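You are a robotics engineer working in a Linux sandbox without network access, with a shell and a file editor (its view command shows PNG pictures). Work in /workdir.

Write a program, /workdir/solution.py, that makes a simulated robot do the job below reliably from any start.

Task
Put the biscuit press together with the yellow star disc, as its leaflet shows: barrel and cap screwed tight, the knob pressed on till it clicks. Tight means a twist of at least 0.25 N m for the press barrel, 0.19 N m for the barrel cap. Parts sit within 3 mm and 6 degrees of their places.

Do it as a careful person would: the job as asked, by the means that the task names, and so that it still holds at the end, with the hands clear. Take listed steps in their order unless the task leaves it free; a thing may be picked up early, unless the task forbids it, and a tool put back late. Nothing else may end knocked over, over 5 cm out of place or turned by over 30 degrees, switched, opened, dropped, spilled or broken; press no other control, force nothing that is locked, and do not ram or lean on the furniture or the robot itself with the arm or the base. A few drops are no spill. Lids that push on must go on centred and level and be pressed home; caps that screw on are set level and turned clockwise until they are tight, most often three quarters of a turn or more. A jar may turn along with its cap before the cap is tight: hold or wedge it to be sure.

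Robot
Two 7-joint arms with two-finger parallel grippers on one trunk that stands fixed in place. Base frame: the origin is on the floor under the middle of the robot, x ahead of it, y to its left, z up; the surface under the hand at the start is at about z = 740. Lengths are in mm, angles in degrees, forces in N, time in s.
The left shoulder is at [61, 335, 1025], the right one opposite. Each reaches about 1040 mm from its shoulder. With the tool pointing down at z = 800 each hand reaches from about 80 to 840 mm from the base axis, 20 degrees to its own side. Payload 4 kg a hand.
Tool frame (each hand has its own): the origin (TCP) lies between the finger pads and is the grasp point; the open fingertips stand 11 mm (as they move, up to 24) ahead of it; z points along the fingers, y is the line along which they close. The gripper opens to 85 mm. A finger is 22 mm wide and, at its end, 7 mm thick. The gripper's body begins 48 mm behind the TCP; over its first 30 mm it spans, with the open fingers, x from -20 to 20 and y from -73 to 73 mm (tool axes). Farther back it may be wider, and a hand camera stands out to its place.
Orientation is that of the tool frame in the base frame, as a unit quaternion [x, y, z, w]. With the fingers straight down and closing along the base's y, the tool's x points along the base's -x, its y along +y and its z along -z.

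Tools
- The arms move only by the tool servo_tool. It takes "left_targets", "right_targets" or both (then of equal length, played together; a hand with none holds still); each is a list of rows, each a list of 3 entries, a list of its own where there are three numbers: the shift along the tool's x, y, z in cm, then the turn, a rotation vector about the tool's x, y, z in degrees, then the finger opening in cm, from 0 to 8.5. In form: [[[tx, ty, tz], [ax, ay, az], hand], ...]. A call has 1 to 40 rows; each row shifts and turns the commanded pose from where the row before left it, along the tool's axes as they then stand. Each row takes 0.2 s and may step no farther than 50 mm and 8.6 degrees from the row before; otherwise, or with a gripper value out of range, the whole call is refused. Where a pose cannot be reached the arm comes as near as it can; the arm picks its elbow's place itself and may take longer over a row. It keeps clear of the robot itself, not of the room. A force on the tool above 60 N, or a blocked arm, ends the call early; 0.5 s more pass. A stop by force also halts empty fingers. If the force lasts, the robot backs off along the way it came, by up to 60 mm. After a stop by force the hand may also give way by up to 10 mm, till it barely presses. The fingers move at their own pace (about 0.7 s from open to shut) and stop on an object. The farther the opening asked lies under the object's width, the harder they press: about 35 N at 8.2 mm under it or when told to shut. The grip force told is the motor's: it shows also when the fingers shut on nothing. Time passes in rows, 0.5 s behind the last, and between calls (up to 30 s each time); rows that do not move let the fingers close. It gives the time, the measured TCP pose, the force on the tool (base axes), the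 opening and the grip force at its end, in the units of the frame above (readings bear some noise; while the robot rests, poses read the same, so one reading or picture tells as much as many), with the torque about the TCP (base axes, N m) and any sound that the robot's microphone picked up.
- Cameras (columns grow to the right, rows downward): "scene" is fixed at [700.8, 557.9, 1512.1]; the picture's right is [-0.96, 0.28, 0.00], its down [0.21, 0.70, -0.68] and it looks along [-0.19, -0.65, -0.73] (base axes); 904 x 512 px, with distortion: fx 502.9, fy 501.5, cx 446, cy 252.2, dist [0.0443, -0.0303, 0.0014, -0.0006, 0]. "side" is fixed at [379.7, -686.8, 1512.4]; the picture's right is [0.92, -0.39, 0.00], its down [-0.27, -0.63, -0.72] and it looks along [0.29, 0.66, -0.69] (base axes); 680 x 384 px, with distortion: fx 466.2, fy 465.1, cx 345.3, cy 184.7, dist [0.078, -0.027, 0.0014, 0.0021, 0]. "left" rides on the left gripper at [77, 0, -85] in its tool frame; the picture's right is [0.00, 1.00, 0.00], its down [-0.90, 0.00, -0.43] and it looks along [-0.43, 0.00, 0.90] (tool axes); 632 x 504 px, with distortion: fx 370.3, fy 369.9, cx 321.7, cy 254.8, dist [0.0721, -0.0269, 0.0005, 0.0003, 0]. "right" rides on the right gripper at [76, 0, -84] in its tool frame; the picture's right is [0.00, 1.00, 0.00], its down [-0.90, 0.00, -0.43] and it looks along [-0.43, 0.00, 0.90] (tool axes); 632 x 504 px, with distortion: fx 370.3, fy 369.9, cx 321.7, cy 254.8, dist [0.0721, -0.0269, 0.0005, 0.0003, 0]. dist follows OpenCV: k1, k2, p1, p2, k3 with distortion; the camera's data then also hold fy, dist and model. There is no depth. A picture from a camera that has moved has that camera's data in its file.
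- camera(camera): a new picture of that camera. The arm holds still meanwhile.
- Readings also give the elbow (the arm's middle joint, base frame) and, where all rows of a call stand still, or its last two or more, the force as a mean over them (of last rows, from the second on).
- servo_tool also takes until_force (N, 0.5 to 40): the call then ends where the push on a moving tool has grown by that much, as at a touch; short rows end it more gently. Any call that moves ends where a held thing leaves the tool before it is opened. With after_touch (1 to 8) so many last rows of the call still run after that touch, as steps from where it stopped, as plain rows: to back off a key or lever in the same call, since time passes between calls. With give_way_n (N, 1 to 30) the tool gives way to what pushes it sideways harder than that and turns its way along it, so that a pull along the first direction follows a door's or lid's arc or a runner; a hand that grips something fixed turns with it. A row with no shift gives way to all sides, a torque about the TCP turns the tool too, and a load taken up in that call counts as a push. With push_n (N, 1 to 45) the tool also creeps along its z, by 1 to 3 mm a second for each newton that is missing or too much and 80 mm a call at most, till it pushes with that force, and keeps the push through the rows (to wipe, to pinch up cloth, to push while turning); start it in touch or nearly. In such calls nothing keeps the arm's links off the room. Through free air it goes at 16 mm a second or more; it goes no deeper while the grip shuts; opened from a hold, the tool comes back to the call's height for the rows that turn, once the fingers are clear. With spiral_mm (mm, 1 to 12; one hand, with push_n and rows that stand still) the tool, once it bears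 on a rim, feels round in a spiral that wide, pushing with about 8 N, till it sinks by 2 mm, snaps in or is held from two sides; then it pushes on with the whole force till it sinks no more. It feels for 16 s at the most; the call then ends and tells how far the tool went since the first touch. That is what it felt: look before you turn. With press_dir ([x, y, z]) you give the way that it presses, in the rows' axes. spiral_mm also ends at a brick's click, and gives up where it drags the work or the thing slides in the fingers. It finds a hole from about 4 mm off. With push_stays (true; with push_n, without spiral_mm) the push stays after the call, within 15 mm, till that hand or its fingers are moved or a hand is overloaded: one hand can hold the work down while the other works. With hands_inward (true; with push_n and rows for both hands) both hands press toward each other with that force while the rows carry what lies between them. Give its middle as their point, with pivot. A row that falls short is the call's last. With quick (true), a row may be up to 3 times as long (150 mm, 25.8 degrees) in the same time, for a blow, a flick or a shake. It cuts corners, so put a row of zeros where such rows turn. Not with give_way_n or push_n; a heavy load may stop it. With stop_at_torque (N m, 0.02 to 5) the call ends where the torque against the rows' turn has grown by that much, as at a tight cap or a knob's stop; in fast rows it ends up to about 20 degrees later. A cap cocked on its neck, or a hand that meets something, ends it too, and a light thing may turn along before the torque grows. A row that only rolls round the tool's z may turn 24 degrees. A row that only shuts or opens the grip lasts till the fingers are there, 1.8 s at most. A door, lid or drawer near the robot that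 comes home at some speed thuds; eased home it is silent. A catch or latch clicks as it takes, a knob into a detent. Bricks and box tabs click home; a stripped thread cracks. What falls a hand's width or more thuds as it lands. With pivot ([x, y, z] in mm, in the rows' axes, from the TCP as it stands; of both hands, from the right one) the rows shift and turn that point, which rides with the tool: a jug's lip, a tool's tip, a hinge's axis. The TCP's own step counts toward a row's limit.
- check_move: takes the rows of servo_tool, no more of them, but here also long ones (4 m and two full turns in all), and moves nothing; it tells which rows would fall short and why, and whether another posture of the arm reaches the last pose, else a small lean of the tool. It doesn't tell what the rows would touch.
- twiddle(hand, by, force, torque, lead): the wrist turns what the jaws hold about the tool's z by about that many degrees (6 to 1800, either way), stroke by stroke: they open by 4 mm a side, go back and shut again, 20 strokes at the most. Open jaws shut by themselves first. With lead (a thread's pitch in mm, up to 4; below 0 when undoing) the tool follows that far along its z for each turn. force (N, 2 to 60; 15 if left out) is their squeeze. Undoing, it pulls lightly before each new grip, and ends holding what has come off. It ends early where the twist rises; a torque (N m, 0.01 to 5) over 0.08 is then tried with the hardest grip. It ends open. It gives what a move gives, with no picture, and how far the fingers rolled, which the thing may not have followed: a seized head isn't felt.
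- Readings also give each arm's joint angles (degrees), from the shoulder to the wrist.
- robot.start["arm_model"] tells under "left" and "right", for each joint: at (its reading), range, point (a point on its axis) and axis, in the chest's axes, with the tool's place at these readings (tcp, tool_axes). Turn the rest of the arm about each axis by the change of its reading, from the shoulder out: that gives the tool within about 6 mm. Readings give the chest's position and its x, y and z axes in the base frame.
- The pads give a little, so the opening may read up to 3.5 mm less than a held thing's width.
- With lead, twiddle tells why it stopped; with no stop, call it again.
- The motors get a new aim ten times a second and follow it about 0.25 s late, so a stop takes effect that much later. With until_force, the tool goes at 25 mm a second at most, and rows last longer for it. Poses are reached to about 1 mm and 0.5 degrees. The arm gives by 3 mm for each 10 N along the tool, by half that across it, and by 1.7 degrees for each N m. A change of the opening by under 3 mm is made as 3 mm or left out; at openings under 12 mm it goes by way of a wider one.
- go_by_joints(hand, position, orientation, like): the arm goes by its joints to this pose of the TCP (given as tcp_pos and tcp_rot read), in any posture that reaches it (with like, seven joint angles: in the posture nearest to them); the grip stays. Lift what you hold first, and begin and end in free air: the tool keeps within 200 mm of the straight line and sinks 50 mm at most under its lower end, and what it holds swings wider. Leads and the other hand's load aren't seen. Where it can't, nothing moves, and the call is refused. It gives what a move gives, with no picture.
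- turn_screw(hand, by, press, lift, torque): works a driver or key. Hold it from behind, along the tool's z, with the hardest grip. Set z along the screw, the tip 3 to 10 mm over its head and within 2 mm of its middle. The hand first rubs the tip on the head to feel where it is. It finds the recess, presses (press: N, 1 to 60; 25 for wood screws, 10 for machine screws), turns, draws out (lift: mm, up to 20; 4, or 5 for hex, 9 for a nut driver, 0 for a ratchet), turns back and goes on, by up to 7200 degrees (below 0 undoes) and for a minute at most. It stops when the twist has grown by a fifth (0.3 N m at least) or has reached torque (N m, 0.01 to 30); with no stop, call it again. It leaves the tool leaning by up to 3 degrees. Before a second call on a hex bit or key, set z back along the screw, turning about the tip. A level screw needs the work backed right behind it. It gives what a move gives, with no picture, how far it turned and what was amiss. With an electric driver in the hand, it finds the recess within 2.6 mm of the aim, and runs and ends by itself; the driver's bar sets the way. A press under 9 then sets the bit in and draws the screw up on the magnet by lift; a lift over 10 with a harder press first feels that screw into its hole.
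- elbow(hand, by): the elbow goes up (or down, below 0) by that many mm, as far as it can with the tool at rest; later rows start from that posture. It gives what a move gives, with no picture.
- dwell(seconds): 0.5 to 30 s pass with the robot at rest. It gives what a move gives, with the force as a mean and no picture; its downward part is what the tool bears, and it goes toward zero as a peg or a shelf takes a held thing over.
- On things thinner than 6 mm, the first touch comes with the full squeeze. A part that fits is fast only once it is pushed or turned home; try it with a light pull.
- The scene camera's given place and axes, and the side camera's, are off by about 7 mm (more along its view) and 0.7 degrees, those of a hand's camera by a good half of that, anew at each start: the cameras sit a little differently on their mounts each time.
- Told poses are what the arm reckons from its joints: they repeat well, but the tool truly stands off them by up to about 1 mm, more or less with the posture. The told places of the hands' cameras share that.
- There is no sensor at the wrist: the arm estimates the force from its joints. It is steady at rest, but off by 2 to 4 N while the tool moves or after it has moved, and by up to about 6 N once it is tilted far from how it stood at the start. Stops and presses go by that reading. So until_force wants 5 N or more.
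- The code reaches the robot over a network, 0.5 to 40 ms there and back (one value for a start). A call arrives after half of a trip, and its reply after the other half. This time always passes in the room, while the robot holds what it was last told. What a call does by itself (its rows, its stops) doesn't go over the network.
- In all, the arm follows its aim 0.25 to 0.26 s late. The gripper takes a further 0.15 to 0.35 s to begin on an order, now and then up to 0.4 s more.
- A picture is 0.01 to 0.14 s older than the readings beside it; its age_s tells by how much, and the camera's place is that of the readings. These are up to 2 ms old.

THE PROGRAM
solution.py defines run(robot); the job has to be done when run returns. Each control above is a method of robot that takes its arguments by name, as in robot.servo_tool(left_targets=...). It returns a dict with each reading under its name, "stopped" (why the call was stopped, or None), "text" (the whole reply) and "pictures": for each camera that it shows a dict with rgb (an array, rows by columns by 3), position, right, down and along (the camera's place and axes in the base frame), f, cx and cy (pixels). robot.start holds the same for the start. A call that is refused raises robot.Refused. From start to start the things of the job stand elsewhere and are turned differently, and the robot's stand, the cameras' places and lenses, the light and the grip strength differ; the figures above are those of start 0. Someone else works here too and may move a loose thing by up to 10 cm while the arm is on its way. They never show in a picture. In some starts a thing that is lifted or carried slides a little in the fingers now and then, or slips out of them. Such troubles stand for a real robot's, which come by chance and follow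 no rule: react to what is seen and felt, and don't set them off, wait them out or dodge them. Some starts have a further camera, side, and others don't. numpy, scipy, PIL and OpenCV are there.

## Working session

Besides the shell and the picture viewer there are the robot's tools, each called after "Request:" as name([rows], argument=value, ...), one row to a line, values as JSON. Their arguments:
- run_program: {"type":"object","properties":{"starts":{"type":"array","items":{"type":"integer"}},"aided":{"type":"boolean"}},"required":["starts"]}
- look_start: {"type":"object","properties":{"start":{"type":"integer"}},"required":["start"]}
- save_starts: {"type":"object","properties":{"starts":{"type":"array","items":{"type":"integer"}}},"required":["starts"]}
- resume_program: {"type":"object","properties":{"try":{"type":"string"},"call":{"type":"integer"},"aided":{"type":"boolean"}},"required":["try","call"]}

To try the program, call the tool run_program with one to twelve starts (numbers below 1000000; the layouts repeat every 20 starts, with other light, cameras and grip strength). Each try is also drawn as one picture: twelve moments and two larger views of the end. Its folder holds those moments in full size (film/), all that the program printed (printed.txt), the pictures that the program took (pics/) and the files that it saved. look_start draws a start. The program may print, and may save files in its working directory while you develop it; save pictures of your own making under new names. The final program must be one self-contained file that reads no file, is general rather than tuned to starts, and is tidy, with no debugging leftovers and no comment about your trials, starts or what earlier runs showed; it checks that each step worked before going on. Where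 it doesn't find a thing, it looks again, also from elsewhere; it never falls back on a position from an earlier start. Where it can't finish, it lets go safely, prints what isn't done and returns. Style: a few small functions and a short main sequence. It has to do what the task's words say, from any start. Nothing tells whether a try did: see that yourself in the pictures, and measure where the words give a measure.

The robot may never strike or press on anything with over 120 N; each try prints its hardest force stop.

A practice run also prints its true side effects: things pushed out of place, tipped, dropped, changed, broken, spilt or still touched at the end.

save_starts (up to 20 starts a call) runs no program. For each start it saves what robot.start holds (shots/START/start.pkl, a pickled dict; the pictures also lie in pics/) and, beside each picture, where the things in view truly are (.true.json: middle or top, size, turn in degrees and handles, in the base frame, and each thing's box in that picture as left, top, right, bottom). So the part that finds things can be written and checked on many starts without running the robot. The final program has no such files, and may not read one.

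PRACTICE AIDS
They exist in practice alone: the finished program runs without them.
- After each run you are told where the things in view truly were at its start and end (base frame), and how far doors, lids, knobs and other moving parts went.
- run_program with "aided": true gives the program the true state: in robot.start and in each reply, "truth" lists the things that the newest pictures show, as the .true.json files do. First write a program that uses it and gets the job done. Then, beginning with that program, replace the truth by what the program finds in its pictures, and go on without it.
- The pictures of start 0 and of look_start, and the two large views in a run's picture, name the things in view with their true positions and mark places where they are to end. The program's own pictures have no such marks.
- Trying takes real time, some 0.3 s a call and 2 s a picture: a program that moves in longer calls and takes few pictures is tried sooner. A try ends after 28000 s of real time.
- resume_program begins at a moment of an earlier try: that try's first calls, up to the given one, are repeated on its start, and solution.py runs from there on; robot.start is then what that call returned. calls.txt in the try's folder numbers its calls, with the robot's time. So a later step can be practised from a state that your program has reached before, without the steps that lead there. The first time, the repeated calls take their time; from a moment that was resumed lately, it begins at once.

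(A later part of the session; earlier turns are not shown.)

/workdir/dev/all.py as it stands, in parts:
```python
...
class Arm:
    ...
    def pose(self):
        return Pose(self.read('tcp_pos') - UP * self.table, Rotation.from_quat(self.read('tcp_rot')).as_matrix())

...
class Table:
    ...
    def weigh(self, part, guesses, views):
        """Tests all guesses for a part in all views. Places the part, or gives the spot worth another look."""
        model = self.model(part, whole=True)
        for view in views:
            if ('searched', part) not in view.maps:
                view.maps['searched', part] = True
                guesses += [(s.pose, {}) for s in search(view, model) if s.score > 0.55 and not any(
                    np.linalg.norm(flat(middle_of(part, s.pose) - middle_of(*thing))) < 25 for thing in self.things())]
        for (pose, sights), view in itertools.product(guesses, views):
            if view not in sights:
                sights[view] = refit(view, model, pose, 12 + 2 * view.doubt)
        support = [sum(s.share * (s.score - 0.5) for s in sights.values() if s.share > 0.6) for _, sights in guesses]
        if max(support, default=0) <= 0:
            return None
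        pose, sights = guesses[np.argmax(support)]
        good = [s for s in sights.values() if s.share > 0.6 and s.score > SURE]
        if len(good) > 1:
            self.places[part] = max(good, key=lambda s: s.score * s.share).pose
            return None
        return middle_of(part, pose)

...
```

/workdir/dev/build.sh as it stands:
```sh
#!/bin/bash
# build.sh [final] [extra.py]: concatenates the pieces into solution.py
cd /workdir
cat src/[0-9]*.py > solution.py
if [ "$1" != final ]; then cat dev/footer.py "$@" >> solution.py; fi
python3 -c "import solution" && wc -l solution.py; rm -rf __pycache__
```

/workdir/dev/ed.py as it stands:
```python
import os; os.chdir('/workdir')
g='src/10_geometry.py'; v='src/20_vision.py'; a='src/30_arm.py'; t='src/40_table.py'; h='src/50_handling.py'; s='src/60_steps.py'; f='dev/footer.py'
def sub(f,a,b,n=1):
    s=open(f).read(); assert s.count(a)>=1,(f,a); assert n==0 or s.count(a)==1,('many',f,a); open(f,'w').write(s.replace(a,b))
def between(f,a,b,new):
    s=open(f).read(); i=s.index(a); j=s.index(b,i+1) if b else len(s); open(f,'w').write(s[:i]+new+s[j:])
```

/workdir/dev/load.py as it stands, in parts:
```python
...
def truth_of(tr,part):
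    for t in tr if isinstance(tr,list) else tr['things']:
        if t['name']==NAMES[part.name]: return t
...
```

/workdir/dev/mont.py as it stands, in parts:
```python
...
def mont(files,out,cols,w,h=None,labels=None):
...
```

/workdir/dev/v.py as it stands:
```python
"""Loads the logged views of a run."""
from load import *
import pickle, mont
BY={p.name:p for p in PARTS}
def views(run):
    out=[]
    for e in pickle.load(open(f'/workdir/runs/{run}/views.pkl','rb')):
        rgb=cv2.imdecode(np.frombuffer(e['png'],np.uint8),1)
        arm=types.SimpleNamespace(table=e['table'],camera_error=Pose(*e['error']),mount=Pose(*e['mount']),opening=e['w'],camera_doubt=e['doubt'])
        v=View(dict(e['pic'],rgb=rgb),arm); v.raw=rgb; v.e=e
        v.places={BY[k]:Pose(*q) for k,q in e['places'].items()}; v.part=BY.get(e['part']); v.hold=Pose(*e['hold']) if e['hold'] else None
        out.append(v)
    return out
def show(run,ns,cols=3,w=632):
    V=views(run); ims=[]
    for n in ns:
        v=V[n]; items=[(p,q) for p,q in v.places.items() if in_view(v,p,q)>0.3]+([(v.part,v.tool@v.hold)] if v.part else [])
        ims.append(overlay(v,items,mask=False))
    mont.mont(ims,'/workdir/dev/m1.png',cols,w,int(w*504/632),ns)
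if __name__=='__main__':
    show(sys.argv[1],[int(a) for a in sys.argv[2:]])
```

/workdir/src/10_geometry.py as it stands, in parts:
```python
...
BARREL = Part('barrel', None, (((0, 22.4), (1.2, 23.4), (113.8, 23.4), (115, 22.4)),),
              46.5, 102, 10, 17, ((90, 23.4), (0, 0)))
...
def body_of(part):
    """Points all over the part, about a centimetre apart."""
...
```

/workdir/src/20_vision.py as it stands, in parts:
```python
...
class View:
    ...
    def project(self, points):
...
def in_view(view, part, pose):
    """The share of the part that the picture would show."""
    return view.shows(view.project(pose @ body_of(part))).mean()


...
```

View /workdir/dev/m1.png

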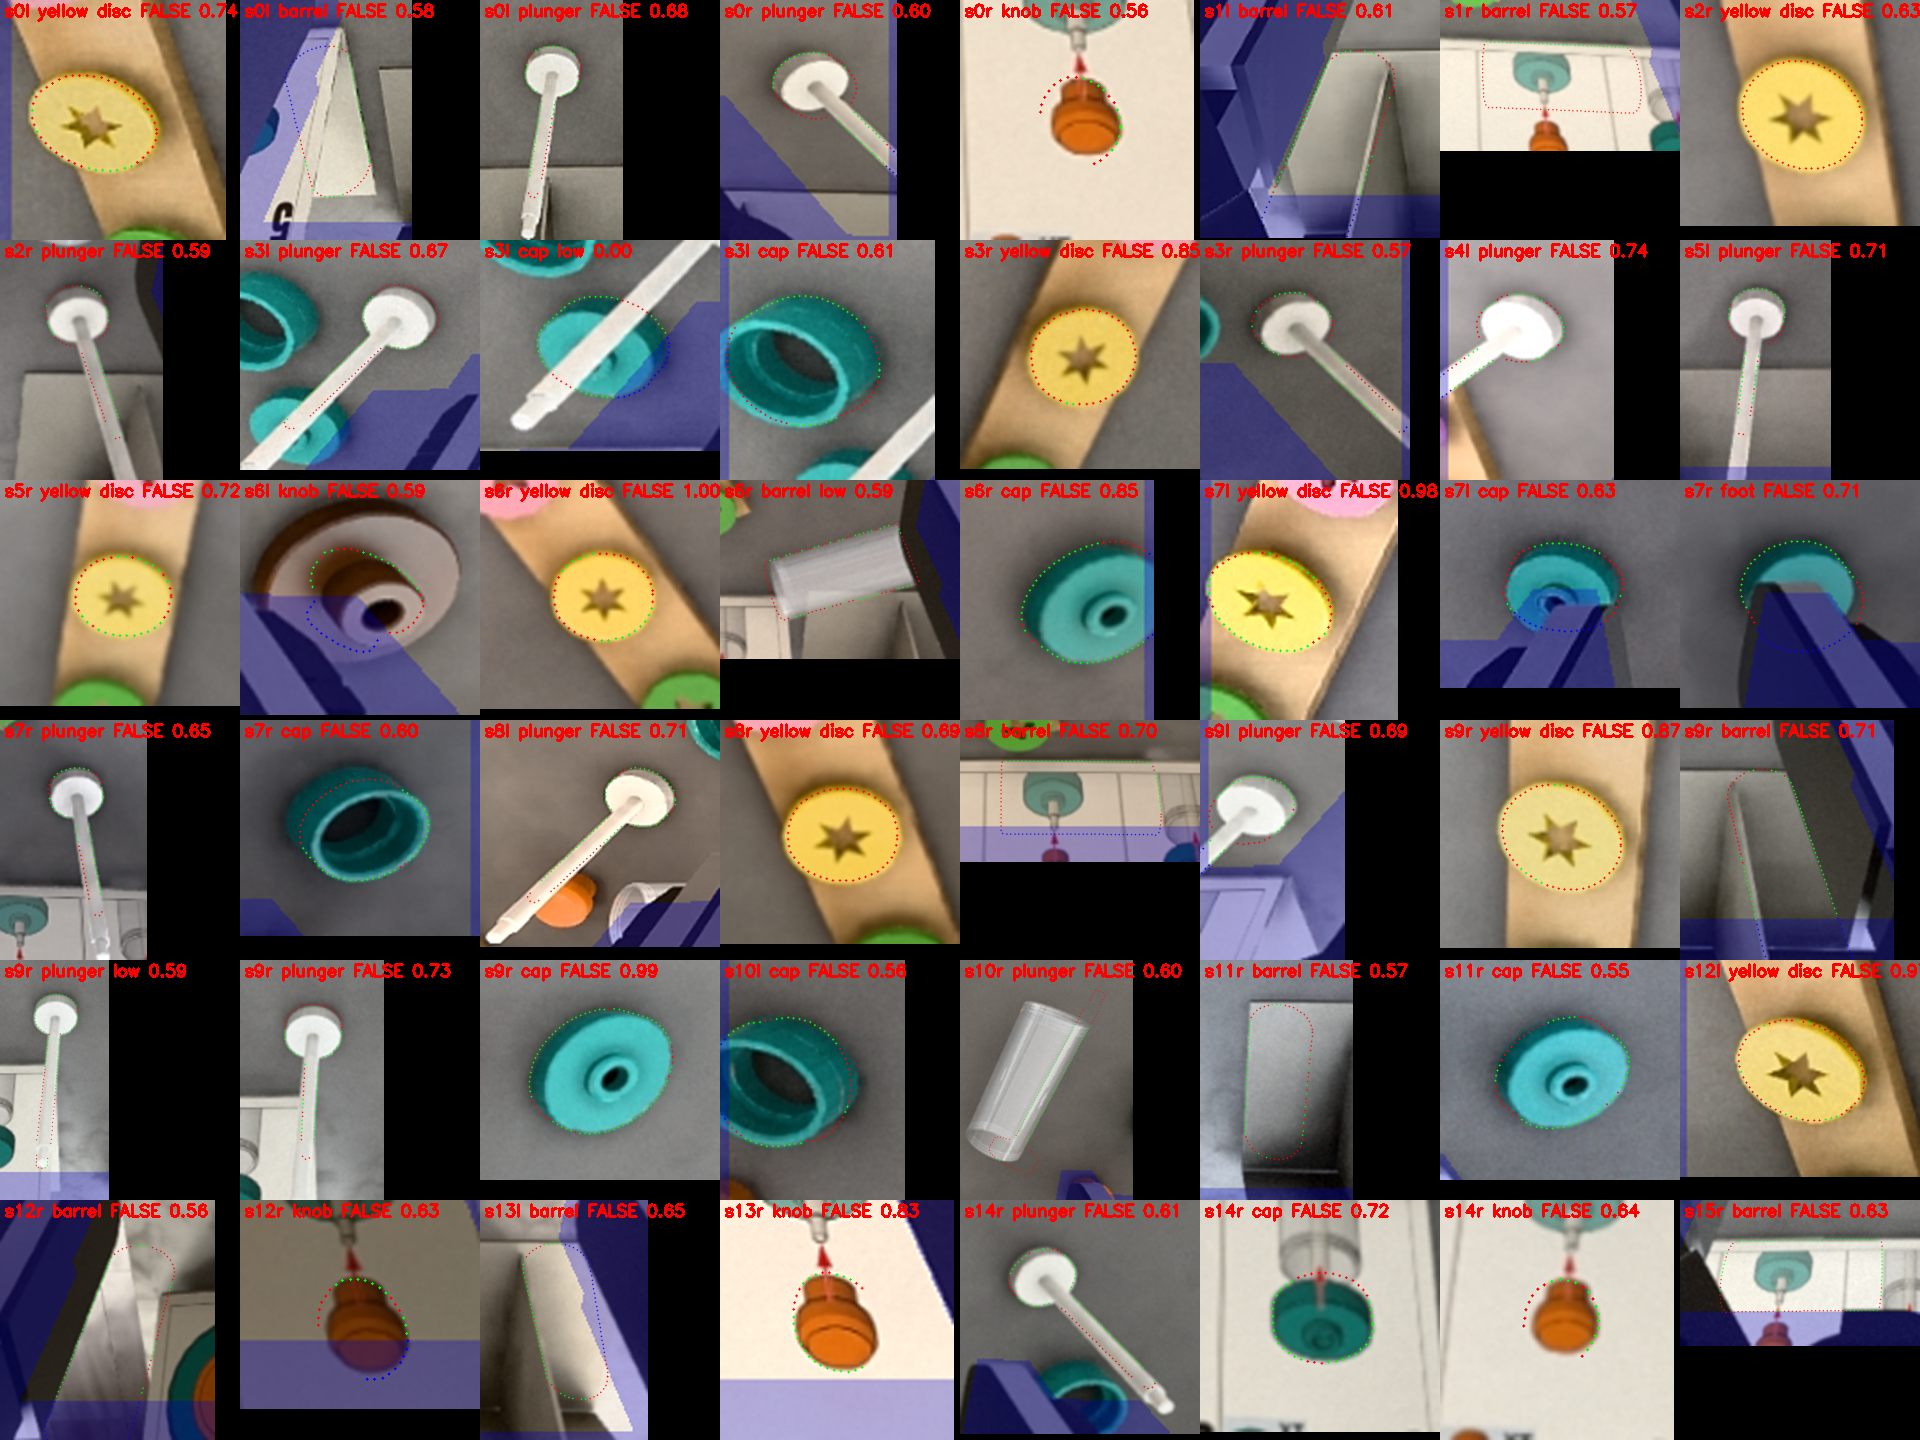

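```bash
cd /workdir; PYTHONPATH=dev python3 - <<'E'
from ed import *
sub(t,"""        support = [sum(s.share * (s.score - 0.5) for s in sights.values() if s.share > 0.6) for _, sights in guesses]
""","""        support = [sum(s.share * (s.score - 0.45 - np.linalg.norm(s.pose.p - pose.p) / 120 - 0.1 * (pose.axis[2] < -0.7))
                       for s in sights.values() if s.share > 0.6) for pose, sights in guesses]
""")
E
dev/build.sh
```

```text
1275 solution.py
```

Request:
run_program(starts=[116,104,102,100,101,103,106,107,108,109], aided=true)

```text
start 116: the program ran to its end; ended at 182 s after 115 calls; force stops 0; side effects: none; picture: runs/020_start116/film.png
truly, at the start (base frame, mm): biscuit press foot middle [736.0, 152.0, 752.0], turned -119.0 degrees; yellow star disc middle [619.0, -260.0, 761.0], turned 87.0 degrees; press plunger middle [629.0, -71.0, 813.0], turned 162.0 degrees; press barrel middle [741.0, -82.0, 763.0], turned -8.0 degrees; barrel cap middle [612.0, 106.0, 750.0], turned 41.0 degrees; plunger knob middle [814.0, -162.0, 754.0], turned -20.0 degrees; pink flower disc middle [541.0, -255.0, 761.0], turned 87.0 degrees; pressing block middle [630.0, 385.0, 752.0], turned 90.0 degrees; disc rest middle [619.0, -260.0, 749.0], turned 177.0 degrees; pressing block middle [720.0, 385.0, 752.0], turned 90.0 degrees; green clover disc middle [697.0, -265.0, 761.0], turned 87.0 degrees; strainer plate middle [640.0, 490.0, 748.0], turned 90.0 degrees
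truly, at the end (base frame, mm): biscuit press foot middle [479.0, 1.0, 752.0], turned -29.0 degrees; yellow star disc middle [479.0, 1.0, 754.0], turned 131.0 degrees; press plunger middle [622.0, -64.0, 813.0], turned 162.0 degrees; press barrel middle [741.0, -82.0, 763.0], turned -8.0 degrees; barrel cap middle [612.0, 106.0, 750.0], turned 41.0 degrees; plunger knob middle [814.0, -162.0, 754.0], turned -20.0 degrees; pink flower disc middle [541.0, -255.0, 761.0], turned 87.0 degrees; pressing block middle [630.0, 385.0, 752.0], turned 90.0 degrees; disc rest middle [619.0, -260.0, 749.0], turned 177.0 degrees
Trying again: the right arm fell short.
Trying again: the right arm fell short.
Trying again: the right arm fell short.
Trying again: the right arm fell short.
Not finished: the right arm fell short.
t=182 calls=115 views=21 cpu=23

start 104: the program ran to its end; ended at 2523 s after 963 calls; force stops 0; side effects: none; picture: runs/020_start104/film.png
truly, at the start (base frame, mm): biscuit press foot middle [548.0, 57.0, 752.0], turned -12.0 degrees; yellow star disc middle [724.0, -247.0, 761.0], turned 89.0 degrees; press plunger middle [583.0, -164.0, 813.0], turned -11.0 degrees; press barrel middle [794.0, -111.0, 763.0], turned 96.0 degrees; barrel cap middle [697.0, -60.0, 750.0], turned -38.0 degrees; plunger knob middle [771.0, 234.0, 754.0], turned 5.0 degrees; pink flower disc middle [646.0, -246.0, 761.0], turned 89.0 degrees; disc rest middle [724.0, -247.0, 749.0], turned 179.0 degrees; pressing block middle [580.0, 385.0, 752.0], turned 90.0 degrees; green clover disc middle [802.0, -248.0, 761.0], turned 89.0 degrees
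truly, at the end (base frame, mm): biscuit press foot middle [482.0, -1.0, 752.0], turned -21.0 degrees; yellow star disc middle [483.0, -1.0, 754.0], turned -75.0 degrees; press plunger middle [583.0, -164.0, 813.0], turned -11.0 degrees; press barrel middle [482.0, -1.0, 814.0], turned 93.0 degrees; barrel cap middle [697.0, -60.0, 750.0], turned -38.0 degrees; plunger knob middle [771.0, 234.0, 754.0], turned 5.0 degrees; pressing block middle [580.0, 385.0, 752.0], turned 90.0 degrees; strainer plate middle [590.0, 490.0, 748.0], turned 90.0 degrees; pressing block middle [670.0, 385.0, 752.0], turned 90.0 degrees; pink flower disc middle [646.0, -246.0, 761.0], turned 89.0 degrees
truly, parts that move: brown carton left top flap turns from 90 (shut) to 0 (open) degrees: 0 at the start, 0 to 0 on the way, 0 at the end; brown carton front top flap turns from 90 (shut) to 0 (open) degrees: 0 at the start, 0 to 0 on the way, 0 at the end
Trying again: the views of the foot do not agree.
Trying again: the barrel does not get tight.
Trying again: the barrel does not get tight.
Trying again: the barrel does not get tight.
Trying again: the barrel does not get tight.
Not finished: the barrel does not get tight.
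t=2523 calls=963 views=47 cpu=34

start 102: the program ran to its end; ended at 661 s after 385 calls; force stops 0; side effects: none; picture: runs/020_start102/film.png
truly, at the start (base frame, mm): biscuit press foot middle [650.0, 178.0, 752.0], turned -165.0 degrees; yellow star disc middle [588.0, -277.0, 761.0], turned 92.0 degrees; press plunger middle [780.0, -49.0, 813.0], turned -141.0 degrees; press barrel middle [630.0, -71.0, 763.0], turned 177.0 degrees; barrel cap middle [656.0, -180.0, 750.0], turned -167.0 degrees; plunger knob middle [736.0, -206.0, 754.0], turned -171.0 degrees; pressing block middle [580.0, 335.0, 752.0], turned 90.0 degrees; pressing block middle [670.0, 335.0, 752.0], turned 90.0 degrees; strainer plate middle [590.0, 440.0, 748.0], turned 90.0 degrees; pink flower disc middle [510.0, -280.0, 761.0], turned 92.0 degrees; disc rest middle [588.0, -277.0, 749.0], turned -178.0 degrees; thrust collar middle [755.0, 335.0, 744.0], turned 90.0 degrees; pressing plate middle [710.0, 440.0, 753.0], turned 90.0 degrees; green clover disc middle [666.0, -274.0, 761.0], turned 92.0 degrees
truly, at the end (base frame, mm): biscuit press foot middle [441.0, -4.0, 752.0], turned -172.0 degrees; yellow star disc middle [441.0, -4.0, 754.0], turned 119.0 degrees; press plunger middle [442.0, -4.0, 830.0], turned -56.0 degrees; press barrel middle [441.0, -4.0, 814.0], turned 125.0 degrees; barrel cap middle [441.0, -4.0, 872.0], turned 148.0 degrees; plunger knob middle [442.0, -4.0, 909.0], turned -152.0 degrees; pink flower disc middle [510.0, -280.0, 761.0], turned 92.0 degrees; pressing block middle [580.0, 335.0, 752.0], turned 90.0 degrees; strainer plate middle [590.0, 440.0, 748.0], turned 90.0 degrees; disc rest middle [588.0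, -277.0, 749.0], turned -178.0 degrees; pressing block middle [670.0, 335.0, 752.0], turned 90.0 degrees; green clover disc middle [666.0, -274.0, 761.0], turned 92.0 degrees
Trying again: the views of the foot do not agree.
The press is put together.
t=661 calls=385 views=52 cpu=37

start 100: the program ran to its end; ended at 702 s after 402 calls; force stops 0; side effects: none; picture: runs/020_start100/film.png
truly, at the start (base frame, mm): biscuit press foot middle [582.0, -317.0, 752.0], turned -86.0 degrees; yellow star disc middle [625.0, -225.0, 761.0], turned 90.0 degrees; press plunger middle [691.0, 64.0, 813.0], turned -171.0 degrees; press barrel middle [503.0, -102.0, 763.0], turned 157.0 degrees; barrel cap middle [651.0, 244.0, 750.0], turned 109.0 degrees; plunger knob middle [511.0, 40.0, 754.0], turned 77.0 degrees; pink flower disc middle [547.0, -225.0, 761.0], turned 90.0 degrees; disc rest middle [625.0, -225.0, 749.0], turned -180.0 degrees; pressing block middle [530.0, 385.0, 752.0], turned 90.0 degrees; pressing block middle [620.0, 385.0, 752.0], turned 90.0 degrees; green clover disc middle [703.0, -225.0, 761.0], turned 90.0 degrees; carton leaflet middle [886.0, 180.0, 873.0], turned 90.0 degrees; thrust collar middle [705.0, 385.0, 744.0], turned 90.0 degrees
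truly, at the end (base frame, mm): biscuit press foot middle [402.0, 30.0, 752.0], turned -72.0 degrees; yellow star disc middle [402.0, 29.0, 754.0], turned 135.0 degrees; press plunger middle [403.0, 30.0, 830.0], turned 164.0 degrees; press barrel middle [402.0, 30.0, 814.0], turned 104.0 degrees; barrel cap middle [402.0, 30.0, 872.0], turned 75.0 degrees; plunger knob middle [403.0, 30.0, 909.0], turned 48.0 degrees; pressing block middle [530.0, 385.0, 752.0], turned 90.0 degrees; strainer plate middle [540.0, 490.0, 748.0], turned 90.0 degrees; pink flower disc middle [547.0, -225.0, 761.0], turned 90.0 degrees; pressing block middle [620.0, 385.0, 752.0], turned 90.0 degrees; pressing plate middle [660.0, 490.0, 753.0], turned 90.0 degrees; disc rest middle [625.0, -225.0, 749.0], turned -180.0 degrees
truly, parts that move: brown carton back top flap turns from 90 (shut) to 0 (open) degrees: 0 at the start, 0 to 0 on the way, 0 at the end
Trying again: the barrel is no longer where it was.
Trying again: the views of the foot do not agree.
Trying again: the barrel slipped out of the fingers.
Trying again: the barrel slipped out of the fingers.
The press is put together.
t=702 calls=402 views=67 cpu=50

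start 101: the program ran to its end; ended at 595 s after 321 calls; force stops 0; side effects: none; picture: runs/020_start101/film.png
truly, at the start (base frame, mm): biscuit press foot middle [612.0, -165.0, 752.0], turned 78.0 degrees; yellow star disc middle [681.0, -310.0, 761.0], turned 81.0 degrees; press plunger middle [687.0, -221.0, 813.0], turned -102.0 degrees; press barrel middle [437.0, -1.0, 763.0], turned 48.0 degrees; barrel cap middle [617.0, -8.0, 750.0], turned -42.0 degrees; plunger knob middle [763.0, -28.0, 754.0], turned 108.0 degrees; pink flower disc middle [604.0, -298.0, 761.0], turned 81.0 degrees; disc rest middle [681.0, -310.0, 749.0], turned 171.0 degrees; pressing block middle [580.0, 335.0, 752.0], turned 90.0 degrees; green clover disc middle [758.0, -322.0, 761.0], turned 81.0 degrees
truly, at the end (base frame, mm): biscuit press foot middle [519.0, -81.0, 752.0], turned 90.0 degrees; yellow star disc middle [519.0, -81.0, 754.0], turned 127.0 degrees; press plunger middle [519.0, -81.0, 830.0], turned -82.0 degrees; press barrel middle [519.0, -81.0, 814.0], turned -116.0 degrees; barrel cap middle [519.0, -81.0, 872.0], turned -41.0 degrees; plunger knob middle [519.0, -81.0, 909.0], turned -12.0 degrees; pressing block middle [580.0, 335.0, 752.0], turned 90.0 degrees; strainer plate middle [590.0, 440.0, 748.0], turned 90.0 degrees; pink flower disc middle [604.0, -298.0, 761.0], turned 81.0 degrees; pressing block middle [670.0, 335.0, 752.0], turned 90.0 degrees; disc rest middle [681.0, -310.0, 749.0], turned 171.0 degrees
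truly, parts that move: brown carton back top flap turns from 90 (shut) to 0 (open) degrees: 0 at the start, 0 to 0 on the way, 0 at the end
The press is put together.
t=595 calls=321 views=48 cpu=40

start 103: the program ran to its end; ended at 27 s after 10 calls; force stops 0; side effects: none; picture: runs/020_start103/film.png
truly, at the start (base frame, mm): biscuit press foot middle [668.0, -209.0, 752.0], turned 10.0 degrees; yellow star disc middle [599.0, -376.0, 761.0], turned 71.0 degrees; press plunger middle [671.0, -125.0, 813.0], turned 48.0 degrees; press barrel middle [637.0, 103.0, 763.0], turned -17.0 degrees; barrel cap middle [756.0, -211.0, 750.0], turned 110.0 degrees; plunger knob middle [519.0, -75.0, 754.0], turned 37.0 degrees; pink flower disc middle [526.0, -350.0, 761.0], turned 71.0 degrees; disc rest middle [599.0, -376.0, 749.0], turned 161.0 degrees; green clover disc middle [673.0, -402.0, 761.0], turned 71.0 degrees; pressing block middle [580.0, 285.0, 752.0], turned 90.0 degrees; pressing block middle [670.0, 285.0, 752.0], turned 90.0 degrees
truly, at the end (base frame, mm): biscuit press foot middle [668.0, -209.0, 752.0], turned 10.0 degrees; yellow star disc middle [599.0, -376.0, 761.0], turned 71.0 degrees; press plunger middle [671.0, -125.0, 813.0], turned 48.0 degrees; press barrel middle [637.0, 103.0, 763.0], turned -17.0 degrees; barrel cap middle [756.0, -211.0, 750.0], turned 110.0 degrees; plunger knob middle [519.0, -75.0, 754.0], turned 37.0 degrees; pink flower disc middle [526.0, -350.0, 761.0], turned 71.0 degrees; disc rest middle [599.0, -376.0, 749.0], turned 161.0 degrees; green clover disc middle [673.0, -402.0, 761.0], turned 71.0 degrees; strainer plate middle [590.0, 390.0, 748.0], turned 90.0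 degrees; pressing block middle [580.0, 285.0, 752.0], turned 90.0 degrees; pressing block middle [670.0, 285.0, 752.0], turned 90.0 degrees; biscuit press leaflet middle [927.0, -373.0, 873.0], turned -91.0 degrees
Not finished: the right arm fell short.
Traceback (most recent call last):
  File "solution.py", line 1272, in run
    try: _run(_Robot(robot))
         ~~~~^^^^^^^^^^^^^^^
  File "solution.py", line 1184, in run
    table.park(arm)
    ~~~~~~~~~~^^^^^
  File "solution.py", line 718, in park
    arm.move(*self.route(arm, arm.parking()), within=8)
    ~~~~~~~~^^^^^^^^^^^^^^^^^^^^^^^^^^^^^^^^^^^^^^^^^^^
  File "solution.py", line 562, in move
    raise Trouble(f'the {self.side} arm fell short')
<run_path>.Trouble: the right arm fell short

t=27 calls=10 views=3 cpu=19

start 106: the program ran to its end; ended at 197 s after 108 calls; force stops 0; side effects: none; picture: runs/020_start106/film.png
truly, at the start (base frame, mm): biscuit press foot middle [609.0, 11.0, 752.0], turned 109.0 degrees; yellow star disc middle [620.0, -213.0, 761.0], turned 122.0 degrees; press plunger middle [497.0, -16.0, 813.0], turned 99.0 degrees; press barrel middle [746.0, -57.0, 763.0], turned -68.0 degrees; barrel cap middle [523.0, 157.0, 750.0], turned 176.0 degrees; plunger knob middle [630.0, -62.0, 754.0], turned -98.0 degrees; pink flower disc middle [554.0, -254.0, 761.0], turned 122.0 degrees; disc rest middle [620.0, -213.0, 749.0], turned -148.0 degrees; green clover disc middle [686.0, -172.0, 761.0], turned 122.0 degrees; pressing block middle [530.0, 335.0, 752.0], turned 90.0 degrees; pressing block middle [620.0, 335.0, 752.0], turned 90.0 degrees; strainer plate middle [540.0, 440.0, 748.0], turned 90.0 degrees; thrust collar middle [705.0, 335.0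, 744.0], turned 90.0 degrees; pressing plate middle [660.0, 440.0, 753.0], turned 90.0 degrees; biscuit press leaflet middle [894.0, -310.0, 873.0], turned -90.0 degrees
truly, at the end (base frame, mm): biscuit press foot middle [402.0, -18.0, 752.0], turned 89.0 degrees; yellow star disc middle [620.0, -213.0, 761.0], turned 122.0 degrees; press plunger middle [497.0, -16.0, 813.0], turned 99.0 degrees; press barrel middle [746.0, -57.0, 763.0], turned -68.0 degrees; barrel cap middle [523.0, 157.0, 750.0], turned 176.0 degrees; plunger knob middle [630.0, -62.0, 754.0], turned -98.0 degrees; pressing block middle [530.0, 335.0, 752.0], turned 90.0 degrees; strainer plate middle [540.0, 440.0, 748.0], turned 90.0 degrees; pink flower disc middle [554.0, -254.0, 761.0], turned 122.0 degrees; pressing block middle [620.0, 335.0, 752.0], turned 90.0 degrees; pressing plate middle [660.0, 440.0, 753.0], turned 90.0 degrees; disc rest middle [620.0, -213.0, 749.0], turned -148.0 degrees
Trying again: the cap is no longer where it was.
Trying again: the cap is no longer where it was.
Trying again: the cap is no longer where it was.
Trying again: the cap is no longer where it was.
Not finished: the cap is no longer where it was.
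t=197 calls=108 views=25 cpu=43

start 107: the program ran to its end; ended at 2523 s after 954 calls; force stops 0; side effects: none; picture: runs/020_start107/film.png
truly, at the start (base frame, mm): biscuit press foot middle [646.0, 32.0, 752.0], turned -57.0 degrees; yellow star disc middle [575.0, -251.0, 761.0], turned 55.0 degrees; press plunger middle [736.0, -235.0, 813.0], turned 30.0 degrees; press barrel middle [529.0, -51.0, 763.0], turned -63.0 degrees; barrel cap middle [667.0, -97.0, 750.0], turned 63.0 degrees; plunger knob middle [748.0, 10.0, 754.0], turned -46.0 degrees; pink flower disc middle [512.0, -206.0, 761.0], turned 55.0 degrees; disc rest middle [575.0, -251.0, 749.0], turned 145.0 degrees; green clover disc middle [639.0, -296.0, 761.0], turned 55.0 degrees; pressing block middle [580.0, 335.0, 752.0], turned 90.0 degrees; pressing block middle [670.0, 335.0, 752.0], turned 90.0 degrees
truly, at the end (base frame, mm): biscuit press foot middle [396.0, 77.0, 752.0], turned -4.0 degrees; yellow star disc middle [396.0, 76.0, 754.0], turned 115.0 degrees; press plunger middle [736.0, -235.0, 813.0], turned 30.0 degrees; press barrel middle [394.0, 76.0, 814.0], turned -96.0 degrees; barrel cap middle [667.0, -97.0, 750.0], turned 63.0 degrees; plunger knob middle [748.0, 10.0, 754.0], turned -46.0 degrees; pressing block middle [580.0, 335.0, 752.0], turned 90.0 degrees; pink flower disc middle [512.0, -206.0, 761.0], turned 55.0 degrees; strainer plate middle [590.0, 440.0, 748.0], turned 90.0 degrees; disc rest middle [575.0, -251.0, 749.0], turned 145.0 degrees; green clover disc middle [639.0, -296.0, 761.0], turned 55.0 degrees; pressing block middle [670.0, 335.0, 752.0], turned 90.0 degrees
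Trying again: the barrel does not get tight.
Trying again: the barrel does not get tight.
Trying again: the barrel does not get tight.
Trying again: the barrel does not get tight.
Not finished: the barrel does not get tight.
t=2523 calls=954 views=42 cpu=32

start 108: the program ran to its end; ended at 2534 s after 972 calls; force stops 0; side effects: none; picture: runs/020_start108/film.png
truly, at the start (base frame, mm): biscuit press foot middle [583.0, 69.0, 752.0], turned 6.0 degrees; yellow star disc middle [715.0, -208.0, 761.0], turned 107.0 degrees; press plunger middle [645.0, -14.0, 813.0], turned 159.0 degrees; press barrel middle [734.0, 23.0, 763.0], turned -91.0 degrees; barrel cap middle [512.0, -65.0, 750.0], turned 158.0 degrees; plunger knob middle [723.0, -79.0, 754.0], turned -128.0 degrees; pressing block middle [580.0, 435.0, 752.0], turned 90.0 degrees; pink flower disc middle [641.0, -232.0, 761.0], turned 107.0 degrees; pressing block middle [670.0, 435.0, 752.0], turned 90.0 degrees; disc rest middle [715.0, -208.0, 749.0], turned -163.0 degrees; strainer plate middle [590.0, 540.0, 748.0], turned 90.0 degrees; thrust collar middle [755.0, 435.0, 744.0], turned 90.0 degrees
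truly, at the end (base frame, mm): biscuit press foot middle [405.0, 38.0, 752.0], turned 3.0 degrees; yellow star disc middle [405.0, 39.0, 754.0], turned -42.0 degrees; press plunger middle [645.0, -14.0, 813.0], turned 159.0 degrees; press barrel middle [405.0, 37.0, 814.0], turned 38.0 degrees; barrel cap middle [512.0, -65.0, 750.0], turned 158.0 degrees; plunger knob middle [723.0, -79.0, 754.0], turned -128.0 degrees; pressing block middle [580.0, 435.0, 752.0], turned 90.0 degrees; strainer plate middle [590.0, 540.0, 748.0], turned 90.0 degrees; pressing block middle [670.0, 435.0, 752.0], turned 90.0 degrees; pink flower disc middle [641.0, -232.0, 761.0], turned 107.0 degrees
Trying again: the views of the foot do not agree.
Trying again: the barrel does not get tight.
Trying again: the barrel does not get tight.
Trying again: the barrel does not get tight.
Trying again: the barrel does not get tight.
Not finished: the barrel does not get tight.
t=2534 calls=972 views=48 cpu=39

start 109: the program ran to its end; ended at 2617 s after 985 calls; force stops 0; side effects: none; picture: runs/020_start109/film.png
truly, at the start (base frame, mm): biscuit press foot middle [739.0, 148.0, 752.0], turned 110.0 degrees; yellow star disc middle [596.0, -280.0, 761.0], turned 77.0 degrees; press plunger middle [772.0, -140.0, 813.0], turned -14.0 degrees; press barrel middle [679.0, -17.0, 763.0], turned 60.0 degrees; barrel cap middle [539.0, 118.0, 750.0], turned -151.0 degrees; plunger knob middle [531.0, 32.0, 754.0], turned 149.0 degrees; pink flower disc middle [520.0, -262.0, 761.0], turned 77.0 degrees; pressing block middle [580.0, 335.0, 752.0], turned 90.0 degrees; disc rest middle [596.0, -280.0, 749.0], turned 167.0 degrees; green clover disc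 middle [672.0, -298.0, 761.0], turned 77.0 degrees; strainer plate middle [590.0, 440.0, 748.0], turned 90.0 degrees; pressing block middle [670.0, 335.0, 752.0], turned 90.0 degrees; pressing plate middle [710.0, 440.0, 753.0], turned 90.0 degrees; thrust collar middle [755.0, 335.0, 744.0], turned 90.0 degrees
truly, at the end (base frame, mm): biscuit press foot middle [339.0, -49.0, 752.0], turned 146.0 degrees; yellow star disc middle [339.0, -47.0, 754.0], turned 102.0 degrees; press plunger middle [772.0, -140.0, 813.0], turned -14.0 degrees; press barrel middle [338.0, -48.0, 814.0], turned 64.0 degrees; barrel cap middle [539.0, 118.0, 750.0], turned -151.0 degrees; plunger knob middle [531.0, 32.0, 754.0], turned 149.0 degrees; pink flower disc middle [520.0, -262.0, 761.0], turned 77.0 degrees; pressing block middle [580.0, 335.0, 752.0], turned 90.0 degrees; strainer plate middle [590.0, 440.0, 748.0], turned 90.0 degrees; disc rest middle [596.0, -280.0, 749.0], turned 167.0 degrees; pressing block middle [670.0, 335.0, 752.0], turned 90.0 degrees; green clover disc middle [672.0, -298.0, 761.0], turned 77.0 degrees
Trying again: the views of the foot do not agree.
Trying again: the views of the foot do not agree.
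Trying again: the barrel does not get tight.
Trying again: the barrel does not get tight.
Trying again: the barrel does not get tight.
Trying again: the barrel does not get tight.
Not finished: the barrel does not get tight.
t=2616 calls=985 views=52 cpu=39
```

```bash
cd /workdir; for r in 104 107 108 109 102 100 101; do echo "== $r"; grep -E "measure_hold barrel" runs/020_start$r/log.txt | tail -1 | grep -o "true.*"; grep -E "twidd" runs/020_start$r/log.txt | head -4 | sed -e 's/.*lead.: 2.5} //' -e 's/  */ /g' -e 's/F \[[^]]*\]//' | cut -c1-190; done; grep -m14 "dwell" runs/020_start104/log.txt | cut -c1-75
```

```text
== 104
true [413.0, -3.0, 847.0] tilt 180 yaw 135.0
[479.9 -2.9 136.2] yaw 25 lean 1.0 w 69.8  J [ 60 44 41 84 -32 64 -168] fingers rolled: 1010.0 | strokes: 6
[480.6 -2.5 135.6] yaw 25 lean 0.7 w 69.5  J [ 59 42 37 84 -28 62 -170] fingers rolled: 1010.0 | strokes: 6
[480.6 -0.8 136.4] yaw 25 lean 0.1 w 68.4  J [ 59 43 38 83 -28 63 -171] fingers rolled: 1010.0 | strokes: 6
[480.8 -0.9 136. ] yaw 25 lean 0.5 w 69.8  J [ 59 43 38 83 -28 64 -171] fingers rolled: 1010.0 | strokes: 6
== 107
true [457.0, 41.0, 847.0] tilt 179 yaw -96.0
[398.1 77.3 134.8] yaw 35 lean 0.8 w 69.7  J [ 73 42 39 86 -29 62 -172] fingers rolled: 990.0 | strokes: 6
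[399.5 76.9 135.5] yaw 35 lean 0.3 w 68.3  J [ 71 43 38 84 -28 63 -173] fingers rolled: 990.0 | strokes: 6
[399.2 77.4 135. ] yaw 35 lean 0.9 w 69.7  J [ 71 42 36 84 -26 62 -175] fingers rolled: 990.0 | strokes: 6
[398.3 77.4 134.1] yaw 35 lean 0.5 w 69.9  J [ 72 42 38 85 -28 62 -173] fingers rolled: 990.0 | strokes: 6
== 108
true [459.0, 76.0, 848.0] tilt 180 yaw -119.0
[399.8 39.8 134.7] yaw 24 lean 0.4 w 69.5  J [ 75 42 46 91 -33 61 -176] fingers rolled: 1000.0 | strokes: 6
[402.9 38.9 136.6] yaw 25 lean 0.2 w 69.9  J [ 74 41 45 90 -32 62 -175] fingers rolled: 1000.0 | strokes: 6
[399.8 40.3 134.4] yaw 25 lean 0.4 w 69.5  J [ 75 42 46 91 -33 61 -175] fingers rolled: 1000.0 | strokes: 6
[402. 40.4 135.7] yaw 24 lean 0.5 w 68.4  J [ 74 41 45 91 -32 61 -176] fingers rolled: 1000.0 | strokes: 6
== 109
true [396.0, -84.0, 847.0] tilt 180 yaw 98.0
[339.4 -49.5 135.4] yaw 5 lean 0.6 w 69.6  J [ 90 39 69 112 -44 60 -175] fingers rolled: 1010.0 | strokes: 6
[338.5 -49. 133.9] yaw 5 lean 0.4 w 68.4  J [ 90 39 69 113 -44 59 -176] fingers rolled: 1010.0 | strokes: 6
[339.2 -49.1 135.7] yaw 5 lean 0.3 w 70.1  J [ 90 40 70 112 -44 60 -176] fingers rolled: 1010.0 | strokes: 6
[337.5 -47.7 135.8] yaw 5 lean 0.4 w 69.6  J [ 91 40 70 112 -44 61 -175] fingers rolled: 1010.0 | strokes: 6
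== 102
true [499.0, -40.0, 847.0] tilt 0 yaw 131.0
[439. -3.4 132.1] yaw -174 lean 0.3 w 69.7  J [ 46 36 9 90 -6 54 -29] fingers rolled: 724.0 | strokes: 6 | stopped: the twist at the wrist rose to the torque asked for
[441.1 -3.6 135. ] yaw -46 lean 0.7 w 69.9  J [ 9 51 -60 88 46 69 57] fingers rolled: 0.0 | strokes: 2 | stopped: the twist at the wrist rose to the torque asked for
[440.4 -4.1 138.6] yaw -160 lean 0.3 w 69.9  J [ 41 35 0 89 0 55 -21] fingers rolled: 699.0 | strokes: 6 | stopped: the twist at the wrist rose to the torque asked for
== 100
true [333.0, 9.0, 848.0] tilt 0 yaw 111.0
[399.2 32. 131.4] yaw 18 lean 0.5 w 69.1  J [ 15 37 -40 99 28 54 96] fingers rolled: 721.0 | strokes: 6 | stopped: the twist at the wrist rose to the torque asked for
[402.1 29.3 138.8] yaw 30 lean 0.4 w 70.8  J [ 17 36 -37 98 25 54 86] fingers rolled: 696.0 | strokes: 6 | stopped: the twist at the wrist rose to the torque asked for
== 101
true [451.0, -79.0, 847.0] tilt 0 yaw -108.0
[519.4 -81.1 131.2] yaw 120 lean 0.7 w 69.4  J [42 51 1 60 0 70 18] fingers rolled: 713.0 | strokes: 7 | stopped: the twist at the wrist rose to the torque asked for
[519.8 -81.5 139.4] yaw -170 lean 0.1 w 69.7  J [ 27 38 -1 84 1 58 -19] fingers rolled: 699.0 | strokes: 6 | stopped: the twist at the wrist rose to the torque asked for
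 320.5 c166      dwell T [-0.25, -0.09, 0.29] [0.17, -0.18, -0.07] F [-1.6,
 322.4 c168      dwell T [-0.23, -0.09, 0.29] [0.14, -0.14, -0.03] F [-1.6,
 324.3 c170      dwell T [-0.25, -0.09, 0.29] [0.19, -0.05, -0.12] F [-1.7,
 326.2 c172      dwell T [-0.24, -0.1, 0.29] [0.1, 0.12, -0.08] F [-1.6, -2
 328.1 c174      dwell T [-0.25, -0.09, 0.29] [0.07, 0.06, 0.01] F [-1.5, -
 330.0 c176      dwell T [-0.25, -0.09, 0.27] [0.05, 0.08, -0.03] F [-1.4, 
 331.9 c178      dwell T [-0.25, -0.09, 0.28] [-0.02, -0.07, 0.06] F [-1.4,
 333.9 c180      dwell T [-0.26, -0.09, 0.27] [0.09, -0.05, -0.1] F [-1.4, 
 335.8 c182      dwell T [-0.25, -0.09, 0.28] [0.06, -0.22, -0.05] F [-1.6,
 337.7 c184      dwell T [-0.26, -0.08, 0.27] [0.06, -0.32, -0.16] F [-1.6,
 339.6 c186      dwell T [-0.25, -0.09, 0.27] [0.14, -0.24, -0.11] F [-1.5,
 341.5 c188      dwell T [-0.26, -0.08, 0.27] [0.19, -0.01, 0.03] F [-1.5, 
 343.4 c190      dwell T [-0.26, -0.09, 0.27] [0.14, -0.07, -0.09] F [-1.5,
 426.8 c202      dwell T [-0.38, -0.06, 0.26] [0.09, -0.14, -0.2] F [-1.2, 
```

```bash
cd /workdir/dev; export OMP_NUM_THREADS=1 OPENBLAS_NUM_THREADS=1; cat > t11.py <<'E'
from v import *
import gc
ims=[];lab=[]
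for r in ('020_start102','020_start101','020_start104','020_start107'):
    V=views(r); k=0
    for v in V:
        t=truth_of(v.e['truth'],BARREL) if v.e['truth'] else None
        if t and v.doubt==0 and not v.part and BARREL in v.places and 'barrel' not in v.e['fitted'] and v.places[BARREL].axis[2]>0.7 and in_view(v,BARREL,v.places[BARREL])>0.7:
            uv=v.project(v.places[BARREL]@body_of(BARREL)); x0,y0=np.maximum(uv.min(0)-12,0).astype(int); x1,y1=(uv.max(0)+12).astype(int)
            if k==1: ims.append(v.raw[y0:y1,x0:x1,::-1].copy()); lab.append('%s tilt %d'%(r[-3:],t['tilt']))
            k+=1
    del V; gc.collect()
im=cv2.imread('/workdir/runs/020_start102/pics/000_scene.png'); 
mont.mont(ims,'/workdir/dev/m1.png',4,440,760,lab)
E
python3 t11.py; grep -E "uf6|until_force.: 6" ../runs/020_start10[247]/log.txt | grep -E "w 4[67]\.[0-9] " | sed 's/  */ /g' | cut -c9-130 | head -12
```

```text
020_start102/log.txt: 184.2 c111 . R servo 18 {'until_force': 6} [596.6 6.5 110.5] yaw -60 lean 34.7 w 46.7 F [-0.8, -1.1,
020_start102/log.txt: 203.3 c129 . R servo 8 {'until_force': 6} [441.1 -1.5 136. ] yaw -105 lean 0.1 w 46.0 F [0.9, 0.1, 2
020_start104/log.txt: 181.2 c110 . R servo 18 {'until_force': 6} [ 414.7 -150. 109.9] yaw -60 lean 59.3 w 46.4 F [2.0, -1.
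020_start104/log.txt: 206.8 c134 . R servo 8 {'until_force': 6} [479.5 -1.1 131.4] yaw -105 lean 1.0 w 46.4 F [0.8, -2.2, 
020_start107/log.txt: 168.0 c101 . R servo 18 {'until_force': 6} [518.1 -29. 107.8] yaw -100 lean 60.5 w 46.7 F [-0.6, -4.
020_start107/log.txt: 194.2 c126 . R servo 8 {'until_force': 6} [398. 79.1 131.7] yaw -105 lean 0.6 w 46.4 F [-0.9, 0.2, -
```

View /workdir/dev/m1.png

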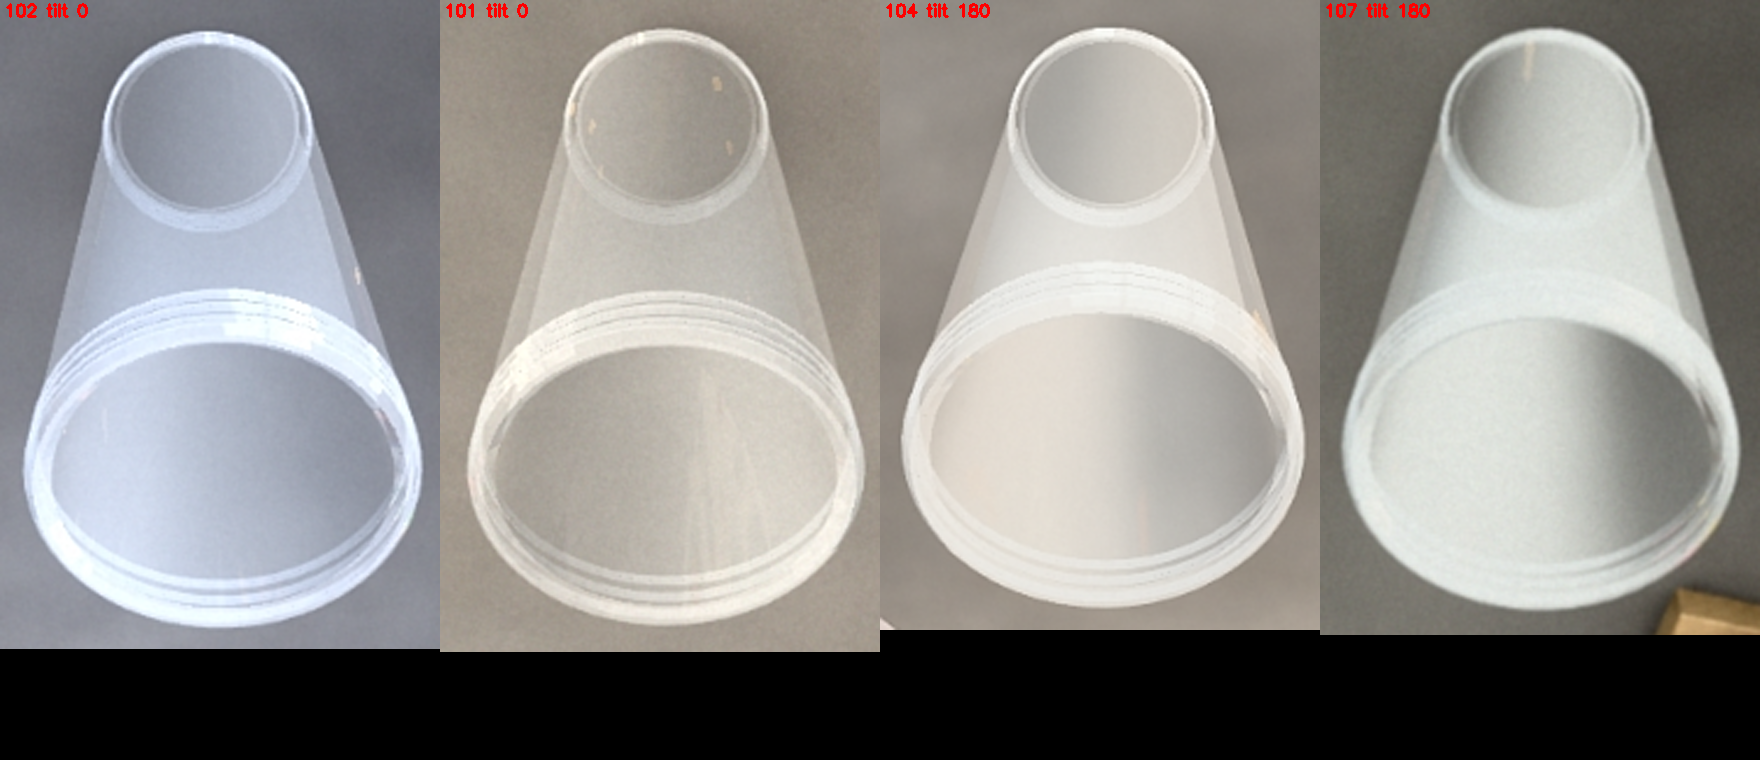

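```bash
cd /workdir; for r in 116 103; do echo "== $r"; grep -B5 -m1 "TROUBLE" runs/020_start$r/log.txt | sed -e 's/  */ /g' -e 's/F \[[^]]*\]//' | cut -c1-330; done; echo == 106; grep -E "lose|= survey" runs/020_start106/log.txt | head -4 | sed 's/  */ /g' | cut -c1-330; echo == 100;  grep -E "lose" runs/020_start100/log.txt | head; grep -h "camera_error_from" runs/020*/log.txt | grep -o "res.*" | tr '\n' ' '
```

```text
== 116
 139.2 c84 > fit_part barrel
 139.2 c84 > insert barrel
 139.2 c84 > pick barrel
 144.7 c86 . R servo 24 [703.7 -69.7 102.8] yaw 173 lean 52.7 w 73.4  J [ 64 59 48 98 -17 -3 -39] 
 145.6 c87 . R servo 2 [704.2 -68.3 104. ] yaw 173 lean 53.8 w 73.1  J [ 65 60 49 99 -17 -5 -39] 
 145.6 c87 TROUBLE in pick the right arm fell short
== 103
 15.8 c4 check r right hand would fall short: row 2, 3, 4 (row 2: joint 6, 7 at its end (1 is at the shoulder); short by 12.0 mm and 4.0 degrees; another posture of the arm reaches the last pose)
 15.8 c5 check r right hand would fall short: row 2, 3 (row 2: joint 6, 7 at its end (1 is at the shoulder); short by 40.0 mm and 9.0 degrees; another posture of the arm reaches the last pose)
 17.9 c7 . R servo 6 [ 601.1 -230.1 300.1] yaw -20 lean 0.1 w 85.1  J [ 42 54 91 62 -58 107 -175] 
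 17.9 c8 view 2 right
 26.0 c9 . R servo 15 [ 548.9 -265.6 294.8] yaw -39 lean 0.4 w 85.1  J [ 44 64 115 77 -68 117 -175] right hand out of reach, approached as far as the arm can: row 3 (row 3: joint 6, 7 at its end (1 is at the shoulder); short by 8.0 mm and 3.0 degrees)
 26.0 c9 TROUBLE in survey the right arm fell short
== 106
 40.3 c11 = survey foot [610.6 7. -0. ] ax [0. 0. 1.]; knob [632.8 -65.5 0. ] ax [0. 0. 1.]; yellow disc [ 622.9 -210.7 19. ] ax [0. 0. 1.]; barrel [ 771.8 -114.3 23.4] ax [-0.4 0.9 0. ]; cap [524.5 152.5 0. ] ax [0. 0. 1.]; plunger [499.9 -16. 0. ] ax [0. 0. 1.] clutter 381
 93.4 c40 = lose LOST cap [524.5 152.5 0. ]
 114.9 c54 = survey knob [629.6 -63.9 0. ] ax [0. 0. 1.]; yellow disc [ 620.9 -216.8 19. ] ax [0. 0. 1.]; barrel [ 771.8 -114.3 23.4] ax [-0.4 0.9 0. ]; plunger [498.8 -20.7 0. ] ax [0. 0. 1.]; foot [404.9 -16.5 0. ] ax [0. 0. 1.]; cap [526.6 158.2 0. ] ax [0. 0. 1.] clutter 381
 117.7 c56 = lose LOST cap [526.6 158.2 0. ]
== 100
  91.7 c45    = lose LOST barrel [ 555.  -126.4   23.4]
 216.6 c136    = lose LOST barrel [ 639.9 -137.9    0. ]
 247.6 c154    = lose LOST barrel [ 638.1 -129.9    0. ]
res 22.75 res 0.53 res 0.67 res 0.71 res 0.54 res 260.13 res 0.74 res 0.60 res 242.60 res 0.92 res 0.72 res 0.71 res 0.61 res 219.05 res 0.48 res 0.51 res 132.86 res 11.13 res 0.54 res 0.48 res 0.63 res 0.58 
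```

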